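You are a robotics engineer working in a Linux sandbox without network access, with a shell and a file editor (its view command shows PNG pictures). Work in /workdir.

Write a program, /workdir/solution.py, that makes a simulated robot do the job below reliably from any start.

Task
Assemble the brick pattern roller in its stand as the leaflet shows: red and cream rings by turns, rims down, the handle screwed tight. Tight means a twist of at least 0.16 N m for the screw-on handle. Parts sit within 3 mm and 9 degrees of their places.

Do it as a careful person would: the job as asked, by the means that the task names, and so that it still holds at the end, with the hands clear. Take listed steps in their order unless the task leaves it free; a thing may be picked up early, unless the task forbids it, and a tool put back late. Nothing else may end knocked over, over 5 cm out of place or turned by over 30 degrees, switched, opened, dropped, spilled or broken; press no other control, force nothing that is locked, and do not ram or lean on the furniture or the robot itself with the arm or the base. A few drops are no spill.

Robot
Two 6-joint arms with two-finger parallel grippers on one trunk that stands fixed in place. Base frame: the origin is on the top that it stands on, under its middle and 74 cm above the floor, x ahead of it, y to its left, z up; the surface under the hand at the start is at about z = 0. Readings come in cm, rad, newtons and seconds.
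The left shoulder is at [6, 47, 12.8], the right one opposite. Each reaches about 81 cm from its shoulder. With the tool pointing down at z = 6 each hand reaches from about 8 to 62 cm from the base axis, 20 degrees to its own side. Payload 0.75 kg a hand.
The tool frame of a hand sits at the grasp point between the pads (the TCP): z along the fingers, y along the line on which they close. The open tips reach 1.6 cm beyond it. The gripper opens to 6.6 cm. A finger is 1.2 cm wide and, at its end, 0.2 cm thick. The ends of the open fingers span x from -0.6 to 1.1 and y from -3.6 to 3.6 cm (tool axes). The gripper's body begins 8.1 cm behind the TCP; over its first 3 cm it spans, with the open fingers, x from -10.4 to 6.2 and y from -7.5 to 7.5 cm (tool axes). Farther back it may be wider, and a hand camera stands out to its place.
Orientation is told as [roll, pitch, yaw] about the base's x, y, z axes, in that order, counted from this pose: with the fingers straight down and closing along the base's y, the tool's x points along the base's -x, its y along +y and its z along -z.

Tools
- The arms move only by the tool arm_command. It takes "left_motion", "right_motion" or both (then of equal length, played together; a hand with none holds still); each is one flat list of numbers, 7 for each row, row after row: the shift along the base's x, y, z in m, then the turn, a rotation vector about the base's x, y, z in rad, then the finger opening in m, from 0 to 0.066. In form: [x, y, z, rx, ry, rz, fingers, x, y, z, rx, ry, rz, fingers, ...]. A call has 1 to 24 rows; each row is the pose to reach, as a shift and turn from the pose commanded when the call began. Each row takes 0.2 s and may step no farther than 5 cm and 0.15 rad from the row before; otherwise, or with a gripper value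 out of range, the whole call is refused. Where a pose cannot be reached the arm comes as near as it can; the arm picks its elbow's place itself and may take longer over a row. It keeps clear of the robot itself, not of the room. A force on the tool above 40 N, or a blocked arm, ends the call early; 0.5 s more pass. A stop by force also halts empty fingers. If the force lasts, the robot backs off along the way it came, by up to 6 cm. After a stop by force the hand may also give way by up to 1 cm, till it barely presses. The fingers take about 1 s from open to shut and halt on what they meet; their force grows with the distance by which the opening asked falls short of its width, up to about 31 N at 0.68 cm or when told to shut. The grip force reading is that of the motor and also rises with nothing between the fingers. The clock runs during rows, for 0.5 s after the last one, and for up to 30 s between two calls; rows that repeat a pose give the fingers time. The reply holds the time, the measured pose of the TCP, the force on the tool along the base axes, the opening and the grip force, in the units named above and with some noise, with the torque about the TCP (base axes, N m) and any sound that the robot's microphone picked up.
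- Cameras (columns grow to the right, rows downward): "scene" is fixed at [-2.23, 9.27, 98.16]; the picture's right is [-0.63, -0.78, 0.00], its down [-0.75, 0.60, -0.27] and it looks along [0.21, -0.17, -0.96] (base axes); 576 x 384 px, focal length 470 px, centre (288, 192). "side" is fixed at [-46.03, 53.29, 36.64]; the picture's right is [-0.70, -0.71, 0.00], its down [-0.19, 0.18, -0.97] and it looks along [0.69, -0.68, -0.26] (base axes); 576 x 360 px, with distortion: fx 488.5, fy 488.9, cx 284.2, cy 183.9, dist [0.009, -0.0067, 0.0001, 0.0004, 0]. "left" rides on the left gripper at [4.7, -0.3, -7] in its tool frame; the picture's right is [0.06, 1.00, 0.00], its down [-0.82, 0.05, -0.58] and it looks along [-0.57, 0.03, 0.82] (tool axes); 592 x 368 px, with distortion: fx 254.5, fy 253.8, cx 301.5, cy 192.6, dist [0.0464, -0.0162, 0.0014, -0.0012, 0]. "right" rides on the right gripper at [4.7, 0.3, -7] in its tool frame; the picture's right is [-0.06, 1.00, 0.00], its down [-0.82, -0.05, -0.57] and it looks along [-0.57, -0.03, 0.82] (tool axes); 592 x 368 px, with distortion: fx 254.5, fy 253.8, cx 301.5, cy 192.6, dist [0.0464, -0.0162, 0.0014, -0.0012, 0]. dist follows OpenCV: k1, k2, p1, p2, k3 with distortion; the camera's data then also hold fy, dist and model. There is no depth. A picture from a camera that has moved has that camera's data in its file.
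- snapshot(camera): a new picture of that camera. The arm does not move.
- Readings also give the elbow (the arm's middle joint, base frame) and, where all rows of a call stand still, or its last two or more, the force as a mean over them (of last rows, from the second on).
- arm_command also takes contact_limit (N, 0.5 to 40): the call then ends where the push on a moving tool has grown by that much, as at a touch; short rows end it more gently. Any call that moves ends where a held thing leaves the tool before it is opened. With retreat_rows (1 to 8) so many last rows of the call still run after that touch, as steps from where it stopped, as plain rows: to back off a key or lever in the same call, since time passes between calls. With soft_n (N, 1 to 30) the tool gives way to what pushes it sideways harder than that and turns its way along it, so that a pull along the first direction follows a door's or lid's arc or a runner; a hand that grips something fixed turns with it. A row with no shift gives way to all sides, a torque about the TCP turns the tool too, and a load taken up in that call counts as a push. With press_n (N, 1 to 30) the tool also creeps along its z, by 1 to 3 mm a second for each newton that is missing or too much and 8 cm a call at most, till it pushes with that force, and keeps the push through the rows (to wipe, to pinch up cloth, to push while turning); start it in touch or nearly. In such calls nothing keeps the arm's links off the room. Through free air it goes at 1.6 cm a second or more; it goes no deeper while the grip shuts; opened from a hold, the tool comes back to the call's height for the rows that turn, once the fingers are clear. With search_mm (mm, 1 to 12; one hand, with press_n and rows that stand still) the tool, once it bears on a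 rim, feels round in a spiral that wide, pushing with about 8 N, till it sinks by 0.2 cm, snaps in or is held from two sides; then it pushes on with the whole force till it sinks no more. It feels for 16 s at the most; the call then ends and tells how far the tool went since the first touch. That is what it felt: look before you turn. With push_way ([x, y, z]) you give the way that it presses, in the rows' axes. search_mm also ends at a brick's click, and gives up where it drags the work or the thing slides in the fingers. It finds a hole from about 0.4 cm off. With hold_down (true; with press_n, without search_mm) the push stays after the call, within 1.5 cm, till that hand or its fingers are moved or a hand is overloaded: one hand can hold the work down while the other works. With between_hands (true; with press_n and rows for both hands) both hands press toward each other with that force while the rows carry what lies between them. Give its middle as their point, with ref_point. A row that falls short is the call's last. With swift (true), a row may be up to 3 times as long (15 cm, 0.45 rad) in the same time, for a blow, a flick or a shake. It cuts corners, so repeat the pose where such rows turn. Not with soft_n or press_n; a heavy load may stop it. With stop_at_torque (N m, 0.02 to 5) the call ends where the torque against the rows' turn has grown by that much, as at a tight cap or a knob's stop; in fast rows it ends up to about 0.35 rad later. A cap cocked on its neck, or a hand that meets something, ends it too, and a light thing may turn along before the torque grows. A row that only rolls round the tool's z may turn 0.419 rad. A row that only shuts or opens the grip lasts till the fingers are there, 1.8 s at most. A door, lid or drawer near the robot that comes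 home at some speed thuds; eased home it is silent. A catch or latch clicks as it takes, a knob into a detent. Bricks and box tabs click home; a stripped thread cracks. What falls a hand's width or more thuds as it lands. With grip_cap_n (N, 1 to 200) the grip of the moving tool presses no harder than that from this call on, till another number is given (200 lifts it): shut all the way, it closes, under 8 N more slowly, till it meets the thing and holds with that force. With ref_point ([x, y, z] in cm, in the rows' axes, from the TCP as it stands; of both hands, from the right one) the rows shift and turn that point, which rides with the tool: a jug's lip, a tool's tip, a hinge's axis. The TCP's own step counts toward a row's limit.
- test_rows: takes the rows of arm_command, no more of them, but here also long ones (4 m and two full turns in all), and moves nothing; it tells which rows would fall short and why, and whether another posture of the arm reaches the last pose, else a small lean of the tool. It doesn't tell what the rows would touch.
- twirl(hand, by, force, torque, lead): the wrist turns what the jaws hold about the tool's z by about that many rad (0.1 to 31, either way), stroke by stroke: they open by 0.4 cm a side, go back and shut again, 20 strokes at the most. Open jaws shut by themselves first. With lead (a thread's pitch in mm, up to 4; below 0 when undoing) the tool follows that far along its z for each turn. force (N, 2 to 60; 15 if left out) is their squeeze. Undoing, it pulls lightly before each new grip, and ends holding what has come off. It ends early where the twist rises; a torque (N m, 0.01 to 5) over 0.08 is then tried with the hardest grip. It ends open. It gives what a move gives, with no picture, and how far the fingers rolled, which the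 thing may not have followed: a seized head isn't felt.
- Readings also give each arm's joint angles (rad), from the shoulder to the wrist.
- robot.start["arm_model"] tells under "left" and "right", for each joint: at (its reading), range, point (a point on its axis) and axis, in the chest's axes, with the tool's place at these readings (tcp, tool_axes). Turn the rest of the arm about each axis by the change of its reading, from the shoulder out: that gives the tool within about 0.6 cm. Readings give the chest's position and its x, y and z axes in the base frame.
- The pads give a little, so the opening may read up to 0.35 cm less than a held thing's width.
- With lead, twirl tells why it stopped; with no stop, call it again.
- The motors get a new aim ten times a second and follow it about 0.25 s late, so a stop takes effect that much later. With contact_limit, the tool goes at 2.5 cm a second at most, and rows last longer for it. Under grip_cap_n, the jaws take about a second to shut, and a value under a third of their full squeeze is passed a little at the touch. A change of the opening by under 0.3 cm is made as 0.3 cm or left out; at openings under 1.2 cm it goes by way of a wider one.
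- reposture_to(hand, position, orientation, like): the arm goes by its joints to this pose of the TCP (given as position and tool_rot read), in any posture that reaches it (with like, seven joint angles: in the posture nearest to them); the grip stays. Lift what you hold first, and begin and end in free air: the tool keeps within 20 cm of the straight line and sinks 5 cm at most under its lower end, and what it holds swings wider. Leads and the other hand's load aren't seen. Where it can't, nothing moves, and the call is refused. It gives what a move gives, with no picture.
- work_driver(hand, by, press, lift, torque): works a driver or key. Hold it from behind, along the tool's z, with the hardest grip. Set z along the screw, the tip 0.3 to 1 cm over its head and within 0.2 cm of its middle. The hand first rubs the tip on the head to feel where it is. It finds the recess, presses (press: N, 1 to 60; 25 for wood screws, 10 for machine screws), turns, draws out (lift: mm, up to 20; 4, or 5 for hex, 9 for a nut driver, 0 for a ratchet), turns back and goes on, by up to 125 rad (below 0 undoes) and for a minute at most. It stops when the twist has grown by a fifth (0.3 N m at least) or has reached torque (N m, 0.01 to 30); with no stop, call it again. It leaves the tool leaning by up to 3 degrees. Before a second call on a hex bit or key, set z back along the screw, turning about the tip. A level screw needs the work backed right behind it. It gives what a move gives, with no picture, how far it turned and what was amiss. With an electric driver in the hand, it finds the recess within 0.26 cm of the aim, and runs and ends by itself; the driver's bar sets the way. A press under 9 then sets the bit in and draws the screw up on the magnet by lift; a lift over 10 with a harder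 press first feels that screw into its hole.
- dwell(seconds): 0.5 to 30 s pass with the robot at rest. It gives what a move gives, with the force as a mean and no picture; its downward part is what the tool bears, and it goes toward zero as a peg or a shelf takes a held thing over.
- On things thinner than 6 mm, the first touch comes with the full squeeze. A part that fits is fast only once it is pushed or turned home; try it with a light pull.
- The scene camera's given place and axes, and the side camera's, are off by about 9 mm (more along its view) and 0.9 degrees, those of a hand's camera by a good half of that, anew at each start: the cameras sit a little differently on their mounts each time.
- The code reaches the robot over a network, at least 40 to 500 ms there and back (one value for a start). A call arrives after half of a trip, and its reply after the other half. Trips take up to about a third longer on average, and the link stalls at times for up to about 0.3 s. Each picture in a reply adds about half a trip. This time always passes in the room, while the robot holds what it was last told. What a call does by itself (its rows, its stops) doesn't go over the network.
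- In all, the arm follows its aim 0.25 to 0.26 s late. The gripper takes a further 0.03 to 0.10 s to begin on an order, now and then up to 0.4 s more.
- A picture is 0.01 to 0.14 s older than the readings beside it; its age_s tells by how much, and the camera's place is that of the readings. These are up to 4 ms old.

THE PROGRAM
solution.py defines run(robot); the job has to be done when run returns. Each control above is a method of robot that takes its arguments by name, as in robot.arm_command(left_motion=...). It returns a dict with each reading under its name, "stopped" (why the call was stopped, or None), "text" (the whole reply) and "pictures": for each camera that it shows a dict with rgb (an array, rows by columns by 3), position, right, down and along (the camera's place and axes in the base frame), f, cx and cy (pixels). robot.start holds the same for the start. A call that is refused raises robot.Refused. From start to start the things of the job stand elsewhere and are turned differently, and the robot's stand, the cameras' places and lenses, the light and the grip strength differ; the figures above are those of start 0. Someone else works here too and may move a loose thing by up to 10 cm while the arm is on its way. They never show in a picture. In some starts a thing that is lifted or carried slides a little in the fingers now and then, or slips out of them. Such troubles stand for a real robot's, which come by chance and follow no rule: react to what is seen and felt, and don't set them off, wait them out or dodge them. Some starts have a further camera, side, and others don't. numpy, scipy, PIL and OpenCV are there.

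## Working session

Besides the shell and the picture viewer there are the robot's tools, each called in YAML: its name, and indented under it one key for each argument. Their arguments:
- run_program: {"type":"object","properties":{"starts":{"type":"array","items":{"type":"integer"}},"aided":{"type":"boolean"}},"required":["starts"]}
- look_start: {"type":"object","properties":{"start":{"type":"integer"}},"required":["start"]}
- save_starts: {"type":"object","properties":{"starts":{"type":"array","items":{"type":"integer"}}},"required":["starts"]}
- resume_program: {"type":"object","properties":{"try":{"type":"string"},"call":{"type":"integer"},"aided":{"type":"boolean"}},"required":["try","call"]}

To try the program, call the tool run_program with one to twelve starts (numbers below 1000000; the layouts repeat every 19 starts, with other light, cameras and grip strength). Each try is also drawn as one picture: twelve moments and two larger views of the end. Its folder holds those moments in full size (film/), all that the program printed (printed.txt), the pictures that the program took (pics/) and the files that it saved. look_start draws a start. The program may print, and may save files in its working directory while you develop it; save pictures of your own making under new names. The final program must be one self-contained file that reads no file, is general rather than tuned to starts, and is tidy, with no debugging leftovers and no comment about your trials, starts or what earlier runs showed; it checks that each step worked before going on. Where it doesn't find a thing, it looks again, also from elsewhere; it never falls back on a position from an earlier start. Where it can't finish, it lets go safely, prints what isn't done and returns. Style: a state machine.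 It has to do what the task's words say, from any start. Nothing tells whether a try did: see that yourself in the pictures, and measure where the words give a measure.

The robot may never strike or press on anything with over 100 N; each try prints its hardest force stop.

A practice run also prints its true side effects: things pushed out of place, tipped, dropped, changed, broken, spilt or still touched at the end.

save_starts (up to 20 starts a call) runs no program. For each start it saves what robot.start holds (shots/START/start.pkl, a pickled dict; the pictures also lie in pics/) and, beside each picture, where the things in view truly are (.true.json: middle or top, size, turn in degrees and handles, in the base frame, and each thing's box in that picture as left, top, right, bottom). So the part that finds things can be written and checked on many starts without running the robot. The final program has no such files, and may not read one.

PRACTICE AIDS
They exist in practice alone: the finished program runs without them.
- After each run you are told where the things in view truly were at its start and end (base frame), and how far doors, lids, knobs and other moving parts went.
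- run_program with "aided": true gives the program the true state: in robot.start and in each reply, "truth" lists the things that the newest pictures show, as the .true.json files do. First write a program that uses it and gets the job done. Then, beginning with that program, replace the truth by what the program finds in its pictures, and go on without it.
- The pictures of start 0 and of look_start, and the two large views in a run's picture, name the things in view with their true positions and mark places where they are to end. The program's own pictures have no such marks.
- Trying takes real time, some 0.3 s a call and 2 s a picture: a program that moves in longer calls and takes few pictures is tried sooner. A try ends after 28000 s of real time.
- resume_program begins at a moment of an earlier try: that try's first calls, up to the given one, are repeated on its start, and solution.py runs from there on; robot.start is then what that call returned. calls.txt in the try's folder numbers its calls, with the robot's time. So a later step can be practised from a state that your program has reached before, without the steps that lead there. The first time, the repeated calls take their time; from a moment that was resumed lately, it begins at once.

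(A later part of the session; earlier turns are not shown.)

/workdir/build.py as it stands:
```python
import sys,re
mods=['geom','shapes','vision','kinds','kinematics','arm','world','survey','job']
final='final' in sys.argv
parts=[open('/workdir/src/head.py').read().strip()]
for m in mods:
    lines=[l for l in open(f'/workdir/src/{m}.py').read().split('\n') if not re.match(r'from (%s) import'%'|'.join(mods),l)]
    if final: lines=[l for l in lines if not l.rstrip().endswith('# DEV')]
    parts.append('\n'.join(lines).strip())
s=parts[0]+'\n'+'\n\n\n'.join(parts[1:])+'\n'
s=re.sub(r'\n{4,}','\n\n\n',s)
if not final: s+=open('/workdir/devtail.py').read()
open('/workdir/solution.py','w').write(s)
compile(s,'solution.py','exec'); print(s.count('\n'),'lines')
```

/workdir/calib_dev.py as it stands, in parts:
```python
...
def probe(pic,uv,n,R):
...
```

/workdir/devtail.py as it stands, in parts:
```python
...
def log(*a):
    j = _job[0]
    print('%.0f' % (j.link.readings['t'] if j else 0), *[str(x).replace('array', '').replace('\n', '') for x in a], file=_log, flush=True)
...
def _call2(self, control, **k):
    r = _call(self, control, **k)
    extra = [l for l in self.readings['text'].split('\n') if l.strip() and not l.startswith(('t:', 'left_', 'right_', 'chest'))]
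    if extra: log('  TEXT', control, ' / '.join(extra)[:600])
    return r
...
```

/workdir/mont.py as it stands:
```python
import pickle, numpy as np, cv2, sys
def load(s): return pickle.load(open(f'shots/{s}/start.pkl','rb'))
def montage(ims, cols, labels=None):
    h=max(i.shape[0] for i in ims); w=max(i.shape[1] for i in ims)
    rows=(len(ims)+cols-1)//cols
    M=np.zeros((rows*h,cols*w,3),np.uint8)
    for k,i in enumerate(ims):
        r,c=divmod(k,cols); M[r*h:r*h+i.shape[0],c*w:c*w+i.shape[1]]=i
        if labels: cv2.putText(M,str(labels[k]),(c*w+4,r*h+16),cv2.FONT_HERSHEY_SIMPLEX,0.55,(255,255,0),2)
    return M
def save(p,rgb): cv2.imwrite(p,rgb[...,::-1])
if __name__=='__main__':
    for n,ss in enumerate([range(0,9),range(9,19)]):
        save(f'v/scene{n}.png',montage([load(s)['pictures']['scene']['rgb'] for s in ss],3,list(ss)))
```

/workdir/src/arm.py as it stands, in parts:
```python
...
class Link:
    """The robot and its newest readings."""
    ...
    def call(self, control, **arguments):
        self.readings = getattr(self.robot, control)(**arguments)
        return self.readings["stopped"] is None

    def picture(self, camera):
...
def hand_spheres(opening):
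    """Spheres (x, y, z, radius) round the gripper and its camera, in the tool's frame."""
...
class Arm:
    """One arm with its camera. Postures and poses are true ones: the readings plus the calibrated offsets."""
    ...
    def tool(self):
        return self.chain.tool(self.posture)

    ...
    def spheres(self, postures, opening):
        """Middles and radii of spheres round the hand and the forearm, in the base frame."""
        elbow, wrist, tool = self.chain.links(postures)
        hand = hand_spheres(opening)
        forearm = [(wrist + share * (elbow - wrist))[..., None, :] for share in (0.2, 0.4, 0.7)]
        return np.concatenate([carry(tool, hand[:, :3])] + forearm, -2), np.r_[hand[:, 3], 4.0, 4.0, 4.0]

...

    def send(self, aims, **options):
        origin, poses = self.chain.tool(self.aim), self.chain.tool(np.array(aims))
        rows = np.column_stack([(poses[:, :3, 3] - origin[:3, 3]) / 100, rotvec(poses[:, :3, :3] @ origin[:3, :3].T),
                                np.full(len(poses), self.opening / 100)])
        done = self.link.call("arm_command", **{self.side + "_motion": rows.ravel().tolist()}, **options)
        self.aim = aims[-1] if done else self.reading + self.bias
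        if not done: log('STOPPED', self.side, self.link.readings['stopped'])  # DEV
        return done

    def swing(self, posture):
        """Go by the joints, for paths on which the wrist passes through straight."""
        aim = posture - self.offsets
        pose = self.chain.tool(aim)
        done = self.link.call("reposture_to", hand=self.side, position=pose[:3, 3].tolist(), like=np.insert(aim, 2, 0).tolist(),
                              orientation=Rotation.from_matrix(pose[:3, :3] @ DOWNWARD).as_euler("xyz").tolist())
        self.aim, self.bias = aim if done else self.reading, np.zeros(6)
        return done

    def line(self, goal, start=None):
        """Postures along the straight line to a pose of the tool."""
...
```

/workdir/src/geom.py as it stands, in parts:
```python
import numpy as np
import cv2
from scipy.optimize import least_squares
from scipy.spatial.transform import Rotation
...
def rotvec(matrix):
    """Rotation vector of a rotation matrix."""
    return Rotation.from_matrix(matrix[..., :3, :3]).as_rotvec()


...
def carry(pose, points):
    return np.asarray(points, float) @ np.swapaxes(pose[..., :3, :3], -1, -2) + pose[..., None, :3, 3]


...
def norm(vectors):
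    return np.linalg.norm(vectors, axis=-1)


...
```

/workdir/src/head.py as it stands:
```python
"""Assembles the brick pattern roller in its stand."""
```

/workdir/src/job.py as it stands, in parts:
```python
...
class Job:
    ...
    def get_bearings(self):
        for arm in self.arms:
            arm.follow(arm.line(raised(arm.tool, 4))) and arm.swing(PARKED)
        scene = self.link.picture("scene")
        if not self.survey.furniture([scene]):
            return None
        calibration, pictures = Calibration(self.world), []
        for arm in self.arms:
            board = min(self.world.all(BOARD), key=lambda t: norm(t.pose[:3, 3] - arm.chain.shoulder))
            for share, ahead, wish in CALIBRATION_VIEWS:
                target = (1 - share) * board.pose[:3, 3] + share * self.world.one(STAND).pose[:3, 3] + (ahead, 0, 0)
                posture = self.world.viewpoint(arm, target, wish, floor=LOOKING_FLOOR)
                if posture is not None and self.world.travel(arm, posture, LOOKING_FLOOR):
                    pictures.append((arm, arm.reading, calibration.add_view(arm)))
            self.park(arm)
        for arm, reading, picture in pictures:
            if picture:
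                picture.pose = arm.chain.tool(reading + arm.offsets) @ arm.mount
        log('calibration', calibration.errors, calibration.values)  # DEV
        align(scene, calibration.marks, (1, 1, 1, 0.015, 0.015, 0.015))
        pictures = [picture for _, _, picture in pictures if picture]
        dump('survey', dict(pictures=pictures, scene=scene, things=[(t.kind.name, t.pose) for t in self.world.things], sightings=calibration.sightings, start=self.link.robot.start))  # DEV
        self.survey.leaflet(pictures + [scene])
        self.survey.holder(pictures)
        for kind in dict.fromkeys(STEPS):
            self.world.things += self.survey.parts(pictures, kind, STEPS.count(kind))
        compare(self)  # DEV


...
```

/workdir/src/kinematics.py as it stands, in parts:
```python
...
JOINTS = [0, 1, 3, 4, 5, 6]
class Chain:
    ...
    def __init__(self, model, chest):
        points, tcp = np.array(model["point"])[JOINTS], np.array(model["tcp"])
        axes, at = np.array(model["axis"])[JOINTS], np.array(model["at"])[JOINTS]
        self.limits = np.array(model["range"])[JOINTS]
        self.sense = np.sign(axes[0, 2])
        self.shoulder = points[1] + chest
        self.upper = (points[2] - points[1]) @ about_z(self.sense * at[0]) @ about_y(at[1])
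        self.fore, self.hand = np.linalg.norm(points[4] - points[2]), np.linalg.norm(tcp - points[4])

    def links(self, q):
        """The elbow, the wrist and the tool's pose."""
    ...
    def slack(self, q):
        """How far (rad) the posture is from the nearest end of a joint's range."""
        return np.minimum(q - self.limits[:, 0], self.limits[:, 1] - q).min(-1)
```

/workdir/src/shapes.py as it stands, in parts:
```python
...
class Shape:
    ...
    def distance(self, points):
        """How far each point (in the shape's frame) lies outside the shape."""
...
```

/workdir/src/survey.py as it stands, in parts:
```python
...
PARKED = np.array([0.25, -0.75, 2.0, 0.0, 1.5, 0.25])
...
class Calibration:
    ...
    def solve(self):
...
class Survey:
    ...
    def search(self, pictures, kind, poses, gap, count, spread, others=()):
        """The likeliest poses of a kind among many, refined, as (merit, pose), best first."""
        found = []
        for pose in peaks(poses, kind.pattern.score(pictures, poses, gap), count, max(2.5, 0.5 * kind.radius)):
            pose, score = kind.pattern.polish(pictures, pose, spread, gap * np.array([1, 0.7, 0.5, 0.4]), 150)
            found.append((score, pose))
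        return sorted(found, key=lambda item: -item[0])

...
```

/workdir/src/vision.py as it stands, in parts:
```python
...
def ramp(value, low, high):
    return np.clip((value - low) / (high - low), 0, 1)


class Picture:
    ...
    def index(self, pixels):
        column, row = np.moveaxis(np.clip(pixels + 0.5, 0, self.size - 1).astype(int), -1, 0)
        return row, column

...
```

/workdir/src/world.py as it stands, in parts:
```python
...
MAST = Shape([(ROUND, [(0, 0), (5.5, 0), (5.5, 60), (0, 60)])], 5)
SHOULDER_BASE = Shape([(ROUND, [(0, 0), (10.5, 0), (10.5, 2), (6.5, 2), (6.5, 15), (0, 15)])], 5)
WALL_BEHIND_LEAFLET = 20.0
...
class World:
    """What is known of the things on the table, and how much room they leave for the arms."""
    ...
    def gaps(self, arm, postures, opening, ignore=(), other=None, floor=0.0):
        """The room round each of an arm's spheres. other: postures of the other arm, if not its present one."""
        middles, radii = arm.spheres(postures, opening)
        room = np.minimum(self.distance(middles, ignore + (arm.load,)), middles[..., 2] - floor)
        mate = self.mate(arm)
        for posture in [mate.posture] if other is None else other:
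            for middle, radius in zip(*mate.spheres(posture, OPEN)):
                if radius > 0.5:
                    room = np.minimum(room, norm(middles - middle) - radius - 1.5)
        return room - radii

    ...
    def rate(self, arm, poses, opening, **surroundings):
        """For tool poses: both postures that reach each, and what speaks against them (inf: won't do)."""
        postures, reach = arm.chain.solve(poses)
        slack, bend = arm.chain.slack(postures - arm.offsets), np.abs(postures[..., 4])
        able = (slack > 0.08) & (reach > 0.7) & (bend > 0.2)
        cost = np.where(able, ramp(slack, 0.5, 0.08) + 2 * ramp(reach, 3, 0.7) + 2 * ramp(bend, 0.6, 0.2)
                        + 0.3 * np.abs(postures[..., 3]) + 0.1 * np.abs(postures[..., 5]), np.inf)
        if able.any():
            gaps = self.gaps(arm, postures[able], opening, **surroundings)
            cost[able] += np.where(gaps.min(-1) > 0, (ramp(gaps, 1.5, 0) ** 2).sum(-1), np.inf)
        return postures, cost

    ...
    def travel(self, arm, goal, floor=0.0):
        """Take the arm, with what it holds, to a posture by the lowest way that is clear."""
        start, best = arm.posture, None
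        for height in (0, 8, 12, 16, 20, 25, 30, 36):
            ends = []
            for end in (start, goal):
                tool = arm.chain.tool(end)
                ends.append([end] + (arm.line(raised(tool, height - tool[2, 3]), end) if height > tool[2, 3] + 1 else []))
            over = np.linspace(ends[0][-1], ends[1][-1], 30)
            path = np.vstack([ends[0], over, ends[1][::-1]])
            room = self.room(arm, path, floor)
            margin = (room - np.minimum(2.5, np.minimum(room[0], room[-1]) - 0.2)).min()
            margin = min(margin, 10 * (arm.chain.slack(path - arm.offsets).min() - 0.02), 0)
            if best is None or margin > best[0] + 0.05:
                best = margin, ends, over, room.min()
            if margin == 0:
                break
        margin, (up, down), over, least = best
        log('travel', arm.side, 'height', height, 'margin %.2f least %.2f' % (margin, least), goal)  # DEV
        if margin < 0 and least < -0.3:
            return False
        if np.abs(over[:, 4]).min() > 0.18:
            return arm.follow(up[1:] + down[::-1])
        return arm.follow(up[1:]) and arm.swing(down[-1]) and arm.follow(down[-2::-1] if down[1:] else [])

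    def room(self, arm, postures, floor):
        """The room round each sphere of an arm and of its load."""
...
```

run_program:
  starts: [120]
  aided: true

```text
start 120: the program ran to its end; ended at 76 s after 263 calls; force stops 0; side effects: none; picture: runs/012_start120/film.png
truly, at the start (base frame, cm): roller stand middle [17.4, -5.5, 2.5], turned -90.0 degrees; roller axle middle [39.0, -18.1, 6.1], turned 88.0 degrees; end disc middle [33.2, -24.9, 1.1], turned 93.0 degrees; red pattern ring middle [6.2, 21.6, 1.3], turned -157.0 degrees; cream pattern ring middle [18.2, 12.5, 1.4], turned 103.0 degrees; red pattern ring middle [8.0, 12.5, 1.4], turned 171.0 degrees; cream pattern ring middle [28.0, 21.0, 1.4], turned -90.0 degrees; red pattern ring middle [18.4, 24.7, 1.4], turned 6.0 degrees; cream pattern ring middle [30.8, 12.8, 1.4], turned 60.0 degrees; end disc middle [25.5, -19.0, 1.3], turned -90.0 degrees; screw-on handle middle [11.5, -28.0, 3.6], turned -90.0 degrees; roller leaflet middle [47.6, -3.5, 13.3], turned -90.0 degrees; ring parts board middle [19.5, 16.5, 0.4], turned -90.0 degrees; axle parts board middle [19.5, -23.5, 1.9], turned -90.0 degrees; grey trial tile middle [51.0, -41.5, 0.4], turned -99.0 degrees
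truly, at the end (base frame, cm): roller stand middle [17.4, -5.5, 2.5], turned -90.0 degrees; roller axle middle [39.0, -18.1, 6.1], turned 88.0 degrees; end disc middle [33.2, -24.9, 1.1], turned 93.0 degrees; red pattern ring middle [6.2, 21.6, 1.3], turned -157.0 degrees; cream pattern ring middle [18.2, 12.5, 1.4], turned 103.0 degrees; red pattern ring middle [8.0, 12.5, 1.4], turned 171.0 degrees; cream pattern ring middle [28.0, 21.0, 1.4], turned -90.0 degrees; red pattern ring middle [18.4, 24.7, 1.4], turned 6.0 degrees; cream pattern ring middle [30.8, 12.8, 1.4], turned 60.0 degrees; end disc middle [25.5, -19.0, 1.3], turned -90.0 degrees; screw-on handle middle [11.5, -28.0, 3.6], turned -90.0 degrees; ring parts board middle [19.5, 16.5, 0.4], turned -90.0 degrees; roller leaflet middle [47.6, -3.5, 13.3], turned -90.0 degrees; axle parts board middle [19.5, -23.5, 1.9], turned -90.0 degrees; grey trial tile middle [51.0, -41.5, 0.4], turned -99.0 degrees; red trial tile middle [51.0, -58.5, 0.4], turned -84.0 degrees
dict_keys(['stopped', 'text', 'left hand would fall short', 'truth', 'pictures']) left hand would fall short: row 11, 12, 13, 14, 15, 16, 17, 18, 19, 20, 21, 22, 23, 24 (row 11: the arm would meet the robot's body; short by 0.6 cm and 0.0 rad; no clear posture reaches the last pose from here)
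```

```bash
cd /workdir && cat > probe_an.py <<'EOF'
import sys; sys.path.insert(0,'/workdir/src')
from world import *
import pickle,re,collections
np.set_printoptions(precision=1,suppress=True,linewidth=190)
out,start,_=pickle.load(open('runs/012_start120/probe.pkl','rb'))
class R: pass
r=R(); r.start=start; A=Arm(Link(r),'left'); C=collections.Counter(); B=[[],[]]
for i,(P,t) in enumerate(out):
    m=re.search(r'\(row (\d+): ([^;]*);',t); C[(i<170,m.group(2) if m else t[:50])]+=1
    if m and 'meet' in m.group(2) and int(m.group(1))>1:
        q=A.chain.solve(P[int(m.group(1))-1])[0][0]; B[int(i>=170)].append(q)
print(C)
for k,c in((0,(0,0)),(1,(6,47))):
    Q=np.array(B[k]); M,rad=A.spheres(Q,6.6); d=norm(M[...,:2]-c)-rad
    if k==1: d=d+100*(M[...,2]>24)+100*(np.arange(len(rad))>=len(rad)-2)
    j=d.argmin(1); n=np.arange(len(j)); T=np.column_stack([M[n,j],d[n,j],j]); T=T[np.argsort(T[:,2])]
    print(k,len(T)); print(' '.join(str(t) for t in T[::3 if k==0 else 2]))
EOF
python probe_an.py
```

```text
Counter({(True, "the arm would meet the robot's body"): 169, (False, "the arm would meet the robot's body"): 86, (False, "the arm can't take that pose from this posture"): 3, (True, 'the arm is stretched'): 1, (False, 'every row is in reach'): 1})
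0 122
[ 6.3 10.7  9.  10.1 10. ] [ 5.3  5.8 11.   5.5 10. ] [13.3  0.7 12.6 10.3 12. ] [ 9.1  7.6 13.2  9.5 10. ] [ 9.8  8.5 14.5  9.7 16. ] [13.3  6.8 14.8 11.7 16. ] [ 9.3 -3.5 16.5  6.5 18. ] [11.8  7.2 17.2 10.9 12. ] [10.7 12.7 18.5 13.6 12. ] [11.3  8.2 20.7 10.5 18. ] [ 9.   1.1 21.   6.7 10. ] [ 8.4  5.5 21.6  7.  12. ] [ 5.  13.7 21.7 11.1 18. ] [ 8.7  7.6 22.3  8.5 12. ] [ 5.7 16.  22.9 13.5 18. ] [ 4.4 11.3 23.6  8.6 18. ] [ 9.4  7.4 23.9  9.  12. ] [10.3 20.8 24.8 19.7 18. ] [10.4 12.4 25.2 12.7 18. ] [10.1 -0.  25.9  6.6 18. ] [ 7.4 13.  26.4 11.6 16. ] [13.2  3.7 26.7 10.7 12. ] [ 7.8 19.7 27.6 18.2 12. ] [10.4  6.9 29.3  9.5 12. ] [14.1 10.8 29.9 14.8 12. ] [ 7.5 15.9 31.  14.1 18. ] [ 9.3  2.4 31.6  6.6 12. ] [10.4 15.7 32.  15.5 16. ] [ 8.4  4.2 32.6  6.4 12. ] [11.2  5.8 33.   9.3 16. ] [ 3.1 13.5 33.7 10.3 18. ] [13.6 13.5 34.1 16.1 12. ] [12.4  1.1 34.2  9.5 12. ] [12.5  9.6 35.8 12.3 18. ] [ 5.6 19.6 36.5 17.4 12. ] [-0.9 30.6 36.9 27.1 18. ] [ 9.3 11.3 37.6 11.1 18. ] [12.8 -0.9 38.3  9.4 18. ] [ 9.5 17.  38.5 16.  18. ] [ 8.8  6.1 39.6  7.2 18. ] [ 7.4 21.9 41.2 19.6 18. ]
1 64
[15.3 37.2  5.7 11.2 10. ] [11.  40.8 11.8  4.7 16. ] [ 6.9 34.5 12.6  9.2 16. ] [15.5 44.2 13.3  6.9 12. ] [13.3 39.6 13.5  7.1 16. ] [ 8.1 38.3 14.1  5.9 12. ] [15.6 45.1 15.9  6.8 12. ] [10.9 46.  16.3  1.7 16. ] [14.2 44.2 16.5  5.3 16. ] [13.1 45.9 16.7  4.1 15. ] [ 6.  42.9 17.2  1.1 12. ] [14.5 40.8 17.7  7.2 16. ] [10.  48.6 18.2  2.8  3. ] [ 8.5 38.6 18.4  6.5 10. ] [ 8.7 43.6 18.7  2.  10. ] [18.4 48.1 20.   8.2 20. ] [ 6.9 46.7 20.2 -1.4 10. ] [ 4.1 44.8 20.3  0.6 10. ] [11.7 42.2 20.6  4.5 12. ] [ 7.8 44.6 20.8 -0.3 16. ] [12.2 46.1 21.2  3.3 15. ] [12.9 47.1 21.4  3.9 15. ] [18.6 40.6 21.6  9.9 20. ] [12.3 44.6 21.8  3.8 12. ] [12.4 36.1 22.   8.4 20. ] [10.4 43.5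 22.1  2.3 16. ] [ 8.6 49.8 22.2  1.5  4. ] [ 9.5 46.2 22.3  0.5 12. ] [11.1 44.9 22.5  3.2  4. ] [12.1 42.8 22.8  3.2 19. ] [ 7.1 38.2 23.   5.6 16. ] [ 8.4 41.9 23.3  3.1 11. ]
```

```bash
cd /workdir && cat >> probe_an.py <<'EOF'
Q=np.array(B[0]); e,w,T=A.chain.links(Q); keep=T[:,1,3]<22; e,w,T=e[keep],w[keep],T[keep]
pts=[(0,0,1.6),(0,0,-5),(0,0,-10),(0,0,-15),(0,0,-20),(-10,0,-11),(6,0,-9),(0,7,-10),(0,-7,-10)]
P=np.concatenate([carry(T,pts),((w+e)/2)[:,None]],1); d=norm(P[...,:2])
print(len(d),np.percentile(d,[0,5,20,50,80,100],axis=0))
o=np.argsort(P[:,2,2])
for i in o[::3]: print(P[i,2],np.round(d[i]))
EOF
python probe_an.py | tail -n +6
```

```text
114 [[ 8.7 10.4 12.  13.7 15.5  6.   6.3 12.1  7.4 18. ]
 [10.2 12.4 13.9 15.4 16.   8.3 11.7 17.2  8.3 22.2]
 [13.2 14.9 15.7 16.6 16.8 11.5 16.  20.  11.8 25.4]
 [17.9 18.1 18.3 18.7 19.5 16.4 21.2 22.5 15.2 30.3]
 [22.2 22.1 22.3 23.2 23.9 24.9 25.6 26.4 19.9 36.2]
 [26.7 26.8 28.7 31.8 35.  31.3 33.1 34.6 28.2 48.7]]
[11.6 13.1 12.5] [13. 15. 17. 20. 22. 11. 22. 22. 15. 31.]
[10.2  9.8 13.4] [ 9. 12. 14. 17. 19. 17. 15. 20.  8. 27.]
[ 8.7 21.8 14.7] [19. 21. 23. 25. 28. 28. 22. 30. 17. 37.]
[12.7 10.5 15.4] [14. 15. 16. 18. 20. 25. 13. 22. 13. 28.]
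[11.  10.1 15.5] [10. 12. 15. 18. 21.  9. 19. 19. 13. 30.]
[15.4  2.4 15.9] [16. 16. 16. 15. 15. 25. 10. 19. 14. 22.]
[17.4  6.4 17.1] [21. 20. 19. 17. 16. 27. 14. 23. 16. 24.]
[10.8 11.4 17.9] [10. 13. 16. 18. 21. 21. 15. 21. 10. 31.]
[ 9.1 14.7 18.4] [13. 16. 17. 19. 21. 23. 15. 23. 12. 31.]
[10.  13.3 19.5] [10. 14. 17. 19. 22. 24. 13. 21. 13. 33.]
[15.6 13.9 20.1] [22. 21. 21. 21. 21. 17. 25. 27. 15. 31.]
[13.3  7.3 20.8] [14. 14. 15. 16. 17. 17. 16. 22.  8. 27.]
[15.1 16.5 21.8] [22. 22. 22. 23. 24. 15. 28. 20. 26. 36.]
[16.3  7.4 22.1] [20. 19. 18. 18. 18.  8. 24. 20. 18. 28.]
[13.8 10.4 23.6] [17. 17. 17. 18. 18. 19. 18. 24. 10. 29.]
[14.8 14.  24.4] [22. 21. 20. 20. 19. 19. 23. 27. 14. 31.]
[12.1  9.6 24.7] [12. 14. 15. 17. 19. 21. 14. 22.  9. 30.]
[ 9.2 19.  25.2] [15. 18. 21. 24. 27. 15. 25. 20. 24. 39.]
[ 9.5 17.6 26.6] [14. 17. 20. 23. 25. 26. 18. 26. 15. 38.]
[13.6  2.9 26.9] [13. 13. 14. 15. 17. 10. 17. 20.  9. 26.]
[12.5 22.1 27.8] [24. 25. 25. 26. 27. 22. 29. 32. 20. 40.]
[12.4  6.4 28.7] [10. 12. 14. 16. 17. 21. 12. 20.  9. 26.]
[17.3  2.3 30.2] [19. 18. 17. 17. 16. 12. 22. 23. 14. 22.]
[18.8  6.4 30.5] [24. 21. 20. 18. 17. 10. 26. 22. 20. 25.]
[13.1  3.4 30.7] [12. 13. 13. 15. 16. 13. 16. 20.  7. 25.]
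[14.7 18.  31.5] [24. 23. 23. 23. 24. 28. 22. 30. 17. 36.]
[15.4  3.1 32.6] [16. 16. 16. 16. 16. 26. 10. 18. 16. 22.]
[10.2 17.6 33.2] [16. 19. 20. 22. 24. 12. 25. 22. 20. 36.]
[16.1  4.8 33.5] [18. 17. 17. 17. 17. 23. 15. 23. 11. 25.]
[10.7 10.2 33.9] [10. 13. 15. 17. 19.  6. 20. 15. 18. 29.]
[13.1  7.2 34.1] [13. 14. 15. 16. 17. 16. 17. 22.  8. 27.]
[16.1  5.7 34.5] [19. 18. 17. 17. 17. 12. 21. 23. 12. 27.]
[ 9.1 23.4 34.9] [19. 23. 25. 28. 30. 27. 25. 31. 19. 44.]
[16.2 11.  35.2] [22. 20. 20. 19. 18. 16. 24. 26. 14. 28.]
[ 9.1 19.7 35.9] [14. 19. 22. 25. 28. 17. 25. 19. 25. 41.]
[13.3 10.3 36.8] [15. 16. 17. 18. 19. 11. 21. 22. 13. 30.]
[12.8 13.2 37.2] [16. 17. 18. 20. 21. 21. 19. 25. 12. 33.]
[13.1  9.8 38.2] [15. 16. 16. 17. 18. 26. 11. 20. 15. 28.]
```

```bash
cd /workdir && cat >> probe_an.py <<'EOF'
from mont import *
F=[];Bad=[]
for i,(P,t) in enumerate(out):
    m=re.search(r'row ([\d, ]+) \(row',t); bad=[int(x)-1 for x in m.group(1).split(',')] if m else []
    for k in range(24): (Bad if k in bad[:1] else F if k not in bad else []).append(P[k])
F=np.array(F); Bad=np.array(Bad)
def cloud(T):
    e,w,T=A.chain.links(A.chain.solve(T)[0][0]); return np.concatenate([carry(T,hand_spheres(6.6)[:,:3])],1)
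X=cloud(F).reshape(-1,3); Y=cloud(Bad); ims=[]
for z0,z1 in((0,12),(12,22),(22,32),(32,55)):
    im=np.full((600,400,3),255,np.uint8); f=lambda p:(int(100+10*p[0]),int(520-10*p[1]))
    for g in range(-10,55,5): cv2.line(im,f((g,-10)),f((g,55)),(200,200,200)); cv2.line(im,f((-10,g)),f((35,g)),(200,200,200))
    for p in X[(X[:,2]>z0)&(X[:,2]<=z1)]: cv2.circle(im,f(p),1,(0,120,0),-1)
    cv2.circle(im,f((0,0)),4,(255,0,0),-1); cv2.circle(im,f((6,47)),4,(255,0,0),-1); ims.append(im)
save('v/a.png',montage(ims,4))
for i in range(170):
    m=re.search(r'\(row (\d+): ([^;]*);',out[i][1])
    if m and int(m.group(1))<4 and i<40: print('>',out[i][0][0,:3,3],out[i][1][27:150])
EOF
python probe_an.py | grep '^>'
```

```text
> [ 0.6 27.8 27.1]  row 1, 2, 3, 4, 5, 6, 7, 8, 9, 10, 11, 12, 13, 14, 15, 16, 17, 18, 19, 20, 21, 22, 23, 24 (row 1: the arm would meet the r
> [ 5.5 25.7 14.2]  row 1, 2, 3, 4, 5, 6, 7, 8, 9, 10, 11, 12, 13, 14, 15, 16, 17, 18, 19, 20, 21, 22, 23, 24 (row 1: the arm would meet the r
> [ 2.9 33.9 15.4]  row 1, 2, 3, 4, 5, 6, 7, 8, 9, 10, 11, 12, 13, 14, 15, 16, 17, 18, 19, 20, 21, 22, 23, 24 (row 1: the arm would meet the r
> [ 1.8 31.3 22.5]  row 1, 2, 3, 4, 5, 6, 7, 8, 9, 10, 11, 12, 13, 14, 15, 16, 17, 18, 19, 20, 21, 22, 23, 24 (row 1: the arm would meet the r
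> [ 5.1 21.1 26.5]  row 1, 2, 3, 4, 5, 6, 7, 8, 9, 10, 11, 12, 13, 14, 15, 16, 17, 18, 19, 20, 21, 22, 23, 24 (row 1: the arm would meet the r
> [-3.3 25.8 15.2]  row 1, 2, 3, 4, 5, 6, 7, 8, 9, 10, 11, 12, 13, 14, 15, 16, 17, 18, 19, 20, 21, 22, 23, 24 (row 1: the arm would meet the r
> [ 8.4 24.6 14.7]  row 1, 2, 3, 4, 5, 6, 7, 8, 9, 10, 11, 12, 13, 14, 15, 16, 17, 18, 19, 20, 21, 22, 23, 24 (row 1: the arm would meet the r
> [33.2  0.3 25.6]  row 1, 2, 3, 4, 5, 20, 21, 22, 23, 24 (row 1: the arm is stretched; short by 2.6 cm and 0.017 rad; no clear posture reache
> [ 3.6 28.  13. ]  row 1, 2, 3, 4, 5, 6, 7, 8, 9, 10, 11, 12, 13, 14, 15, 16, 17, 18, 19, 20, 21, 22, 23, 24 (row 1: the arm would meet the r
> [ 6.  30.4 28.9]  row 1, 2, 3, 4, 5, 6, 7, 8, 9, 10, 11, 12, 13, 14, 15, 16, 17, 18, 19, 20, 21, 22, 23, 24 (row 1: the arm would meet the r
> [-1.8 29.  19.7]  row 1, 2, 3, 4, 5, 6, 7, 8, 9, 10, 11, 12, 13, 14, 15, 16, 17, 18, 19, 20, 21, 22, 23, 24 (row 1: the arm would meet the r
> [ 3.1 33.8 23.9]  row 2, 3, 4, 5, 6, 7, 8, 9, 10, 11, 12, 13, 14, 15, 16, 17, 18, 19, 20, 21, 22, 23, 24 (row 2: the arm would meet the robo
> [ 1.1 34.8  8.8]  row 1, 2, 3, 4, 5, 6, 7, 8, 9, 10, 11, 12, 13, 14, 15, 16, 17, 18, 19, 20, 21, 22, 23, 24 (row 1: the arm would meet the r
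> [ 8.7 32.2 29.5]  row 1, 2, 3, 4, 5, 6, 7, 8, 9, 10, 11, 12, 13, 14, 15, 16, 17, 18, 19, 20, 21, 22, 23, 24 (row 1: the arm would meet the r
```

View /workdir/v/a.png

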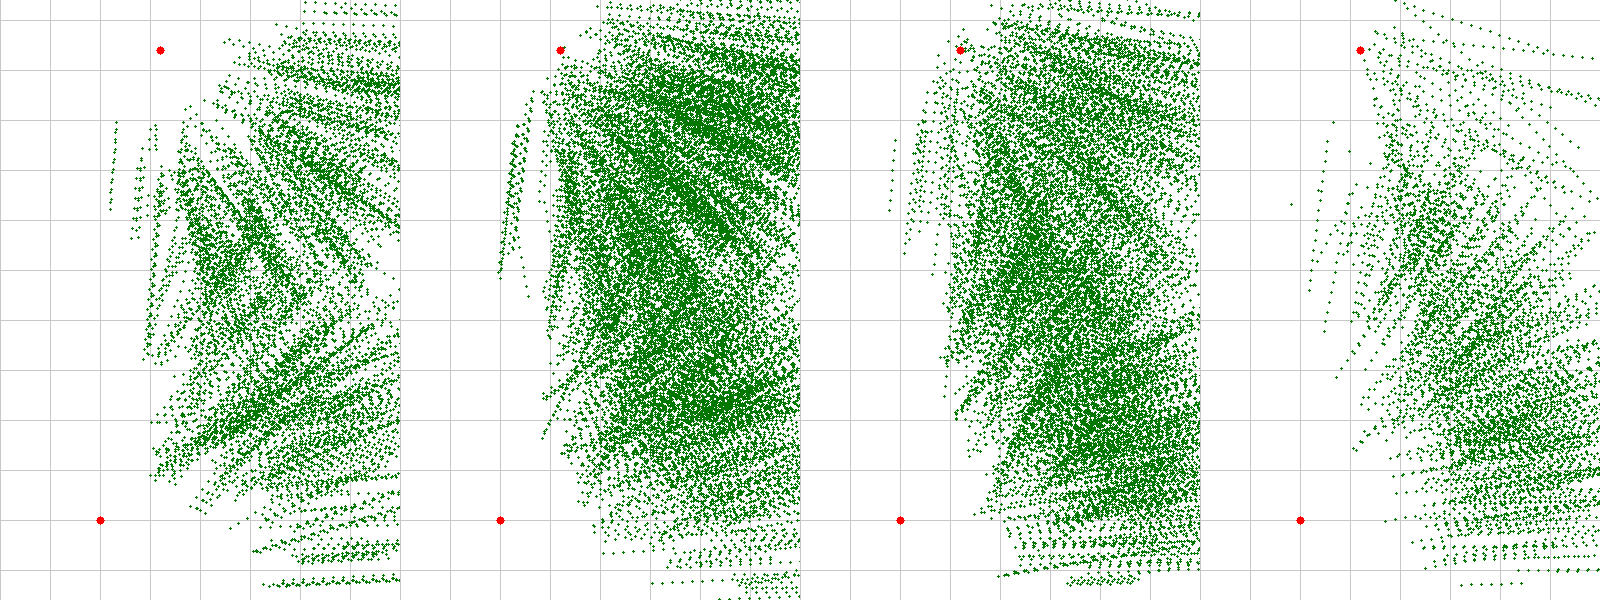

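```bash
cd /workdir && cat > probe_an2.py <<'EOF'
import sys; sys.path.insert(0,'/workdir/src')
from world import *
from mont import *
import pickle,re
np.set_printoptions(precision=1,suppress=True,linewidth=190)
out,start,_=pickle.load(open('runs/012_start120/probe.pkl','rb'))
class R: pass
r=R(); r.start=start; A=Arm(Link(r),'left')
F=[];Bad=[]
for i,(P,t) in enumerate(out):
    m=re.search(r'row ([\d, ]+) \(row',t); bad=[int(x)-1 for x in m.group(1).split(',')] if m else []
    for k in range(24):
        if k in bad[:1] and 'meet' in t: Bad.append(P[k])
        elif k not in bad: F.append(P[k])
F=np.array(F); Bad=np.array(Bad); ims=[]
def feats(T):
    e,w,T=A.chain.links(A.chain.solve(T)[0][0]); return [w,(w+T[:,:3,3])/2,T[:,:3,3],e]
for a,b in zip(feats(F),feats(Bad)):
    im=np.full((600,400,3),255,np.uint8); f=lambda p:(int(100+10*p[0]),int(560-10*p[1]))
    for g in range(-10,60,5): cv2.line(im,f((g,-10)),f((g,60)),(200,200,200)); cv2.line(im,f((-10,g)),f((35,g)),(200,200,200))
    for p in a: cv2.circle(im,f(p),1,(0,120,0),-1)
    for p in b: cv2.circle(im,f(p),2,(255,0,0),-1)
    cv2.circle(im,f((0,0)),4,(0,0,255),-1); cv2.circle(im,f((6,47)),4,(0,0,255),-1); ims.append(im)
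if __name__=='__main__': save('v/a.png',montage(ims,4,['wrist','mid hand','tcp','elbow']))
EOF
python probe_an2.py
```

```text
(no output)
```

View /workdir/v/a.png

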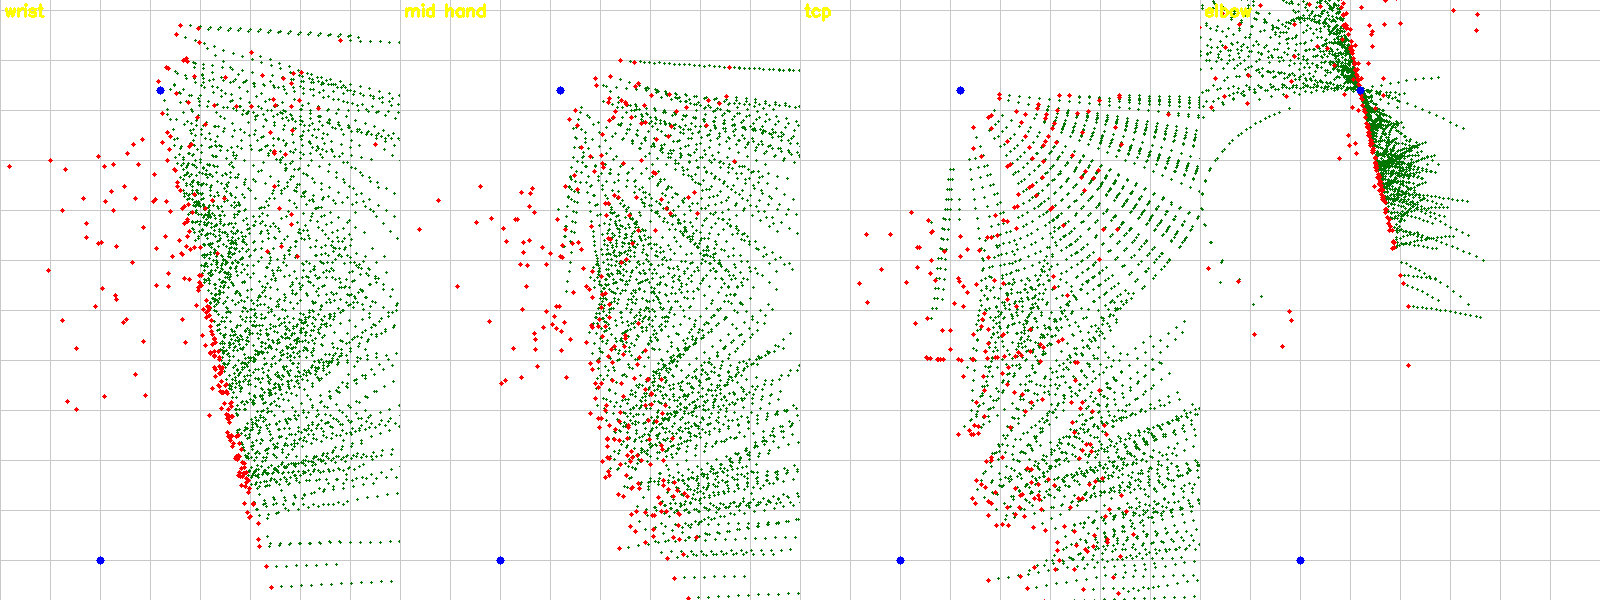

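```bash
cd /workdir
cat > /tmp/a.py <<'EOF'
from probe_an2 import *
qF=A.chain.solve(F)[0][0]; qB=A.chain.solve(Bad)[0][0]
np.set_printoptions(precision=3)
print(np.sort(qF[:,0])[-40:],np.sort(qB[:,0])[40:110:3])
W=World([A,Arm(A.link,'right')])
def selfgap(q):
    M,r=A.spheres(q,6.6); e=A.chain.links(q)[0]; s=A.chain.shoulder; M=M[:,:21]; r=r[:21]
    g=(W.distance(M)-r).min(1)
    u=np.min([(norm(M-(s+k*(e-s))[:,None])-r).min(1) for k in np.linspace(0,1,8)],0)
    return np.column_stack([g,u])
b=qB[qB[:,0]<1.32]; np.set_printoptions(precision=1); G=selfgap(b); print(G[np.argsort(G[:,0])].T)
G=selfgap(qF[qF[:,0]<1.32]); print(np.percentile(G,[0,1,3,10],axis=0))
EOF
PYTHONPATH=/workdir python /tmp/a.py
```

```text
Traceback (most recent call last):
  File "/tmp/a.py", line 1, in <module>
    from probe_an2 import *
  File "/workdir/probe_an2.py", line 2, in <module>
    from world import *
  File "/workdir/src/world.py", line 1, in <module>
    from arm import *
  File "/workdir/src/arm.py", line 1, in <module>
    from kinds import *
  File "/workdir/src/kinds.py", line 1, in <module>
    from vision import *
  File "/workdir/src/vision.py", line 1, in <module>
    from shapes import *
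  File "/workdir/src/shapes.py", line 1, in <module>
    from geom import *
  File "/workdir/src/geom.py", line 2, in <module>
    import cv2
ModuleNotFoundError: No module named 'cv2'
```

```bash
cd /workdir && python - < /tmp/a.py
```

```text
[1.34  1.34  1.341 1.341 1.341 1.341 1.341 1.341 1.341 1.341 1.341 1.341 1.341 1.341 1.342 1.342 1.342 1.342 1.342 1.343 1.343 1.344 1.344 1.344 1.344 1.344 1.344 1.344 1.345 1.345 1.345
 1.345 1.345 1.346 1.346 1.346 1.347 1.347 1.348 1.348] [0.796 0.982 1.081 1.235 1.321 1.347 1.348 1.348 1.349 1.349 1.35  1.35  1.351 1.353 1.353 1.353 1.353 1.354 1.354 1.355 1.356 1.357 1.358 1.359]
[[-2.9 -2.9 -2.7 -2.5 -2.5 -2.4 -2.2 -2.  -2.  -1.9 -1.8 -1.7 -1.7 -1.7 -1.6 -1.6 -1.6 -1.3 -1.2 -1.2 -0.8 -0.7 -0.5 -0.4 -0.4 -0.2  0.   0.   0.1  0.1  0.2  0.3  0.3  0.3  0.4  0.4  0.5
   0.5  0.6  0.6  0.6  0.8  1.   1.1  1.2  1.5  1.5  1.7  1.7  2.1  2.6  2.8]
 [ 2.7  2.1  3.   3.1  3.9  4.1  4.3  2.8  4.5  4.5  3.   4.3  4.9  0.9  4.2  5.1  4.9  5.5  5.4  5.1  9.6  6.1  6.   2.3  5.3  4.4  5.1  6.7 10.2  4.8 11.  10.5  8.9  5.9  6.9  7.1  7.3
   7.2  2.9  4.1  4.1 12.2  9.9  7.6  8.   5.6  8.5  6.1  9.3  8.7  5.5  9.3]]
[[-2.9  2.9]
 [-1.3  4.7]
 [-0.   5.9]
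 [ 1.5  8.8]]
```

```bash
cd /workdir && python - <<'EOF'
s=open('src/kinematics.py').read()
s=s.replace('''        self.limits = np.array(model["range"])[JOINTS]
''','''        self.limits = np.array(model["range"])[JOINTS] + (0.08, -0.08)
''').replace("from the nearest end of a joint's range","from the nearest end of a joint's usable range")
open('src/kinematics.py','w').write(s)
s=open('src/arm.py').read()
s=s.replace('''        return self.readings["stopped"] is None
''','''        return self.readings["stopped"] is None and "out of reach" not in self.readings["text"]
''')
a=s.index('    def send(');b=s.index('    def swing(')
s=s[:a]+'''    def rows(self, aims):
        origin, poses = self.chain.tool(self.aim), self.chain.tool(np.array(aims))
        rows = np.column_stack([(poses[:, :3, 3] - origin[:3, 3]) / 100, rotvec(poses[:, :3, :3] @ origin[:3, :3].T),
                                np.full(len(poses), self.opening / 100)])
        return {self.side + "_motion": rows.ravel().tolist()}

    def send(self, aims, **options):
        done = self.link.call("arm_command", **self.rows(aims), **options)
        self.aim = aims[-1] if done else self.reading + self.bias
        return done

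    def find_waist_limit(self):
        """Ask how far the waist may turn toward the trunk before the robot counts it as meeting itself."""
        turns = np.linspace(1.15, 1.61, 24)
        text = self.link.robot.test_rows(**self.rows([np.r_[turn, self.aim[1:]] for turn in turns]))["text"]
        short = re.search(r"fall short: row (\\d+)", text)
        self.chain.limits[0, 1] = (turns[max(0, int(short.group(1)) - 2)] if short else turns[-1]) - 0.02
        log('waist limit', self.chain.limits[0, 1], text[:200])  # DEV

'''+s[b:]
open('src/arm.py','w').write(s)
s=open('src/geom.py').read()
s=s.replace('import numpy as np\nimport cv2\n','import re\n\nimport cv2\nimport numpy as np\n')
open('src/geom.py','w').write(s)
s=open('src/world.py').read()
s=s.replace("(10.5, 2), (6.5, 2), (6.5, 15), (0, 15)","(10.5, 2), (8, 2), (8, 17), (0, 17)")
s=s.replace("(slack > 0.08)","(slack > 0)").replace("ramp(slack, 0.5, 0.08)","ramp(slack, 0.15, 0)")
s=s.replace("10 * (arm.chain.slack(path - arm.offsets).min() - 0.02)","10 * (arm.chain.slack(path - arm.offsets).min() + 0.02)")
s=s.replace('''        mate = self.mate(arm)
''','''        elbow = arm.chain.links(postures)[0]
        for share in (0.3, 0.55):
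            upper = arm.chain.shoulder + share * (elbow - arm.chain.shoulder)
            room[..., :-3] = np.minimum(room, norm(middles - upper[..., None, :]) - 6)[..., :-3]
        mate = self.mate(arm)
''')
open('src/world.py','w').write(s)
s=open('src/job.py').read()
s=s.replace('''and arm.swing(PARKED)
''','''and arm.swing(PARKED)
            arm.find_waist_limit()
''')
open('src/job.py','w').write(s)
s=open('devtail.py').read()
s=s.replace("'chest'))]","'chest', 'left joints allow', 'right joints allow'))]")
open('devtail.py','w').write(s)
EOF
python build.py
```

```text
1117 lines
```

run_program:
  starts: [120,3]
  aided: true

```text
start 120: the program ran to its end; ended at 71 s after 37 calls; force stops 0; side effects: none; picture: runs/013_start120/film.png
truly, at the start (base frame, cm): roller stand middle [17.4, -5.5, 2.5], turned -90.0 degrees; roller axle middle [39.0, -18.1, 6.1], turned 88.0 degrees; end disc middle [33.2, -24.9, 1.1], turned 93.0 degrees; red pattern ring middle [6.2, 21.6, 1.3], turned -157.0 degrees; cream pattern ring middle [18.2, 12.5, 1.4], turned 103.0 degrees; red pattern ring middle [8.0, 12.5, 1.4], turned 171.0 degrees; cream pattern ring middle [28.0, 21.0, 1.4], turned -90.0 degrees; red pattern ring middle [18.4, 24.7, 1.4], turned 6.0 degrees; cream pattern ring middle [30.8, 12.8, 1.4], turned 60.0 degrees; end disc middle [25.5, -19.0, 1.3], turned -90.0 degrees; screw-on handle middle [11.5, -28.0, 3.6], turned -90.0 degrees; roller leaflet middle [47.6, -3.5, 13.3], turned -90.0 degrees; ring parts board middle [19.5, 16.5, 0.4], turned -90.0 degrees; axle parts board middle [19.5, -23.5, 1.9], turned -90.0 degrees; grey trial tile middle [51.0, -41.5, 0.4], turned -99.0 degrees
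truly, at the end (base frame, cm): roller stand middle [17.4, -5.5, 2.5], turned -90.0 degrees; roller axle middle [39.0, -18.1, 6.1], turned 88.0 degrees; end disc middle [33.2, -24.9, 1.1], turned 93.0 degrees; red pattern ring middle [6.2, 21.6, 1.3], turned -157.0 degrees; cream pattern ring middle [18.2, 12.5, 1.4], turned 103.0 degrees; red pattern ring middle [8.0, 12.5, 1.4], turned 171.0 degrees; cream pattern ring middle [28.0, 21.0, 1.4], turned -90.0 degrees; red pattern ring middle [18.4, 24.7, 1.4], turned 6.0 degrees; cream pattern ring middle [30.8, 12.8, 1.4], turned 60.0 degrees; end disc middle [25.5, -19.0, 1.3], turned -90.0 degrees; screw-on handle middle [11.5, -28.0, 3.6], turned -90.0 degrees; axle parts board middle [19.5, -23.5, 1.9], turned -90.0 degrees; sealed plaster tub middle [48.5, 56.5, 6.4], turned -75.0 degrees; ring parts board middle [19.5, 16.5, 0.4], turned -90.0 degrees; grey trial tile middle [51.0, -41.5, 0.4], turned -99.0 degrees; red trial tile middle [51.0, -58.5, 0.4], turned -84.0 degrees

start 3: the program ran to its end; ended at 61 s after 38 calls; force stops 0; side effects: none; picture: runs/013_start3/film.png
truly, at the start (base frame, cm): roller stand middle [14.4, 3.8, 2.5], turned -88.0 degrees; roller axle middle [20.5, -22.5, 8.3], turned -90.0 degrees; end disc middle [6.5, -14.0, 1.3], turned -90.0 degrees; red pattern ring middle [6.7, 24.1, 1.4], turned 31.0 degrees; cream pattern ring middle [14.5, 17.0, 1.4], turned -90.0 degrees; red pattern ring middle [6.0, 17.0, 1.4], turned -90.0 degrees; cream pattern ring middle [27.8, 31.9, 1.1], turned 89.0 degrees; red pattern ring middle [14.1, 30.9, 1.4], turned -69.0 degrees; cream pattern ring middle [22.8, 21.5, 1.4], turned -174.0 degrees;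 end disc middle [20.5, -14.0, 1.3], turned -90.0 degrees; screw-on handle middle [6.5, -23.0, 3.6], turned -90.0 degrees; red trial tile middle [46.0, -53.5, 0.4], turned -84.0 degrees; grey trial tile middle [46.0, -36.5, 0.4], turned -99.0 degrees; sealed plaster tub middle [43.5, 61.5, 6.4], turned -75.0 degrees; ring parts board middle [14.5, 21.5, 0.4], turned -90.0 degrees; axle parts board middle [14.5, -18.5, 1.9], turned -90.0 degrees
truly, at the end (base frame, cm): roller stand middle [14.4, 3.8, 2.5], turned -88.0 degrees; roller axle middle [20.5, -22.5, 8.3], turned -90.0 degrees; end disc middle [6.5, -14.0, 1.3], turned -90.0 degrees; red pattern ring middle [6.7, 24.1, 1.4], turned 31.0 degrees; cream pattern ring middle [14.5, 17.0, 1.4], turned -90.0 degrees; red pattern ring middle [6.0, 17.0, 1.4], turned -90.0 degrees; cream pattern ring middle [27.8, 31.9, 1.1], turned 89.0 degrees; red pattern ring middle [14.1, 30.9, 1.4], turned -69.0 degrees; cream pattern ring middle [22.8, 21.5, 1.4], turned -174.0 degrees; end disc middle [20.5, -14.0, 1.3], turned -90.0 degrees; screw-on handle middle [6.5, -23.0, 3.6], turned -90.0 degrees; sealed plaster tub middle [43.5, 61.5, 6.4], turned -75.0 degrees; grey trial tile middle [46.0, -36.5, 0.4], turned -99.0 degrees; ring parts board middle [14.5, 21.5, 0.4], turned -90.0 degrees; red trial tile middle [46.0, -53.5, 0.4], turned -84.0 degrees; axle parts board middle [14.5, -18.5, 1.9], turned -90.0 degrees
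```

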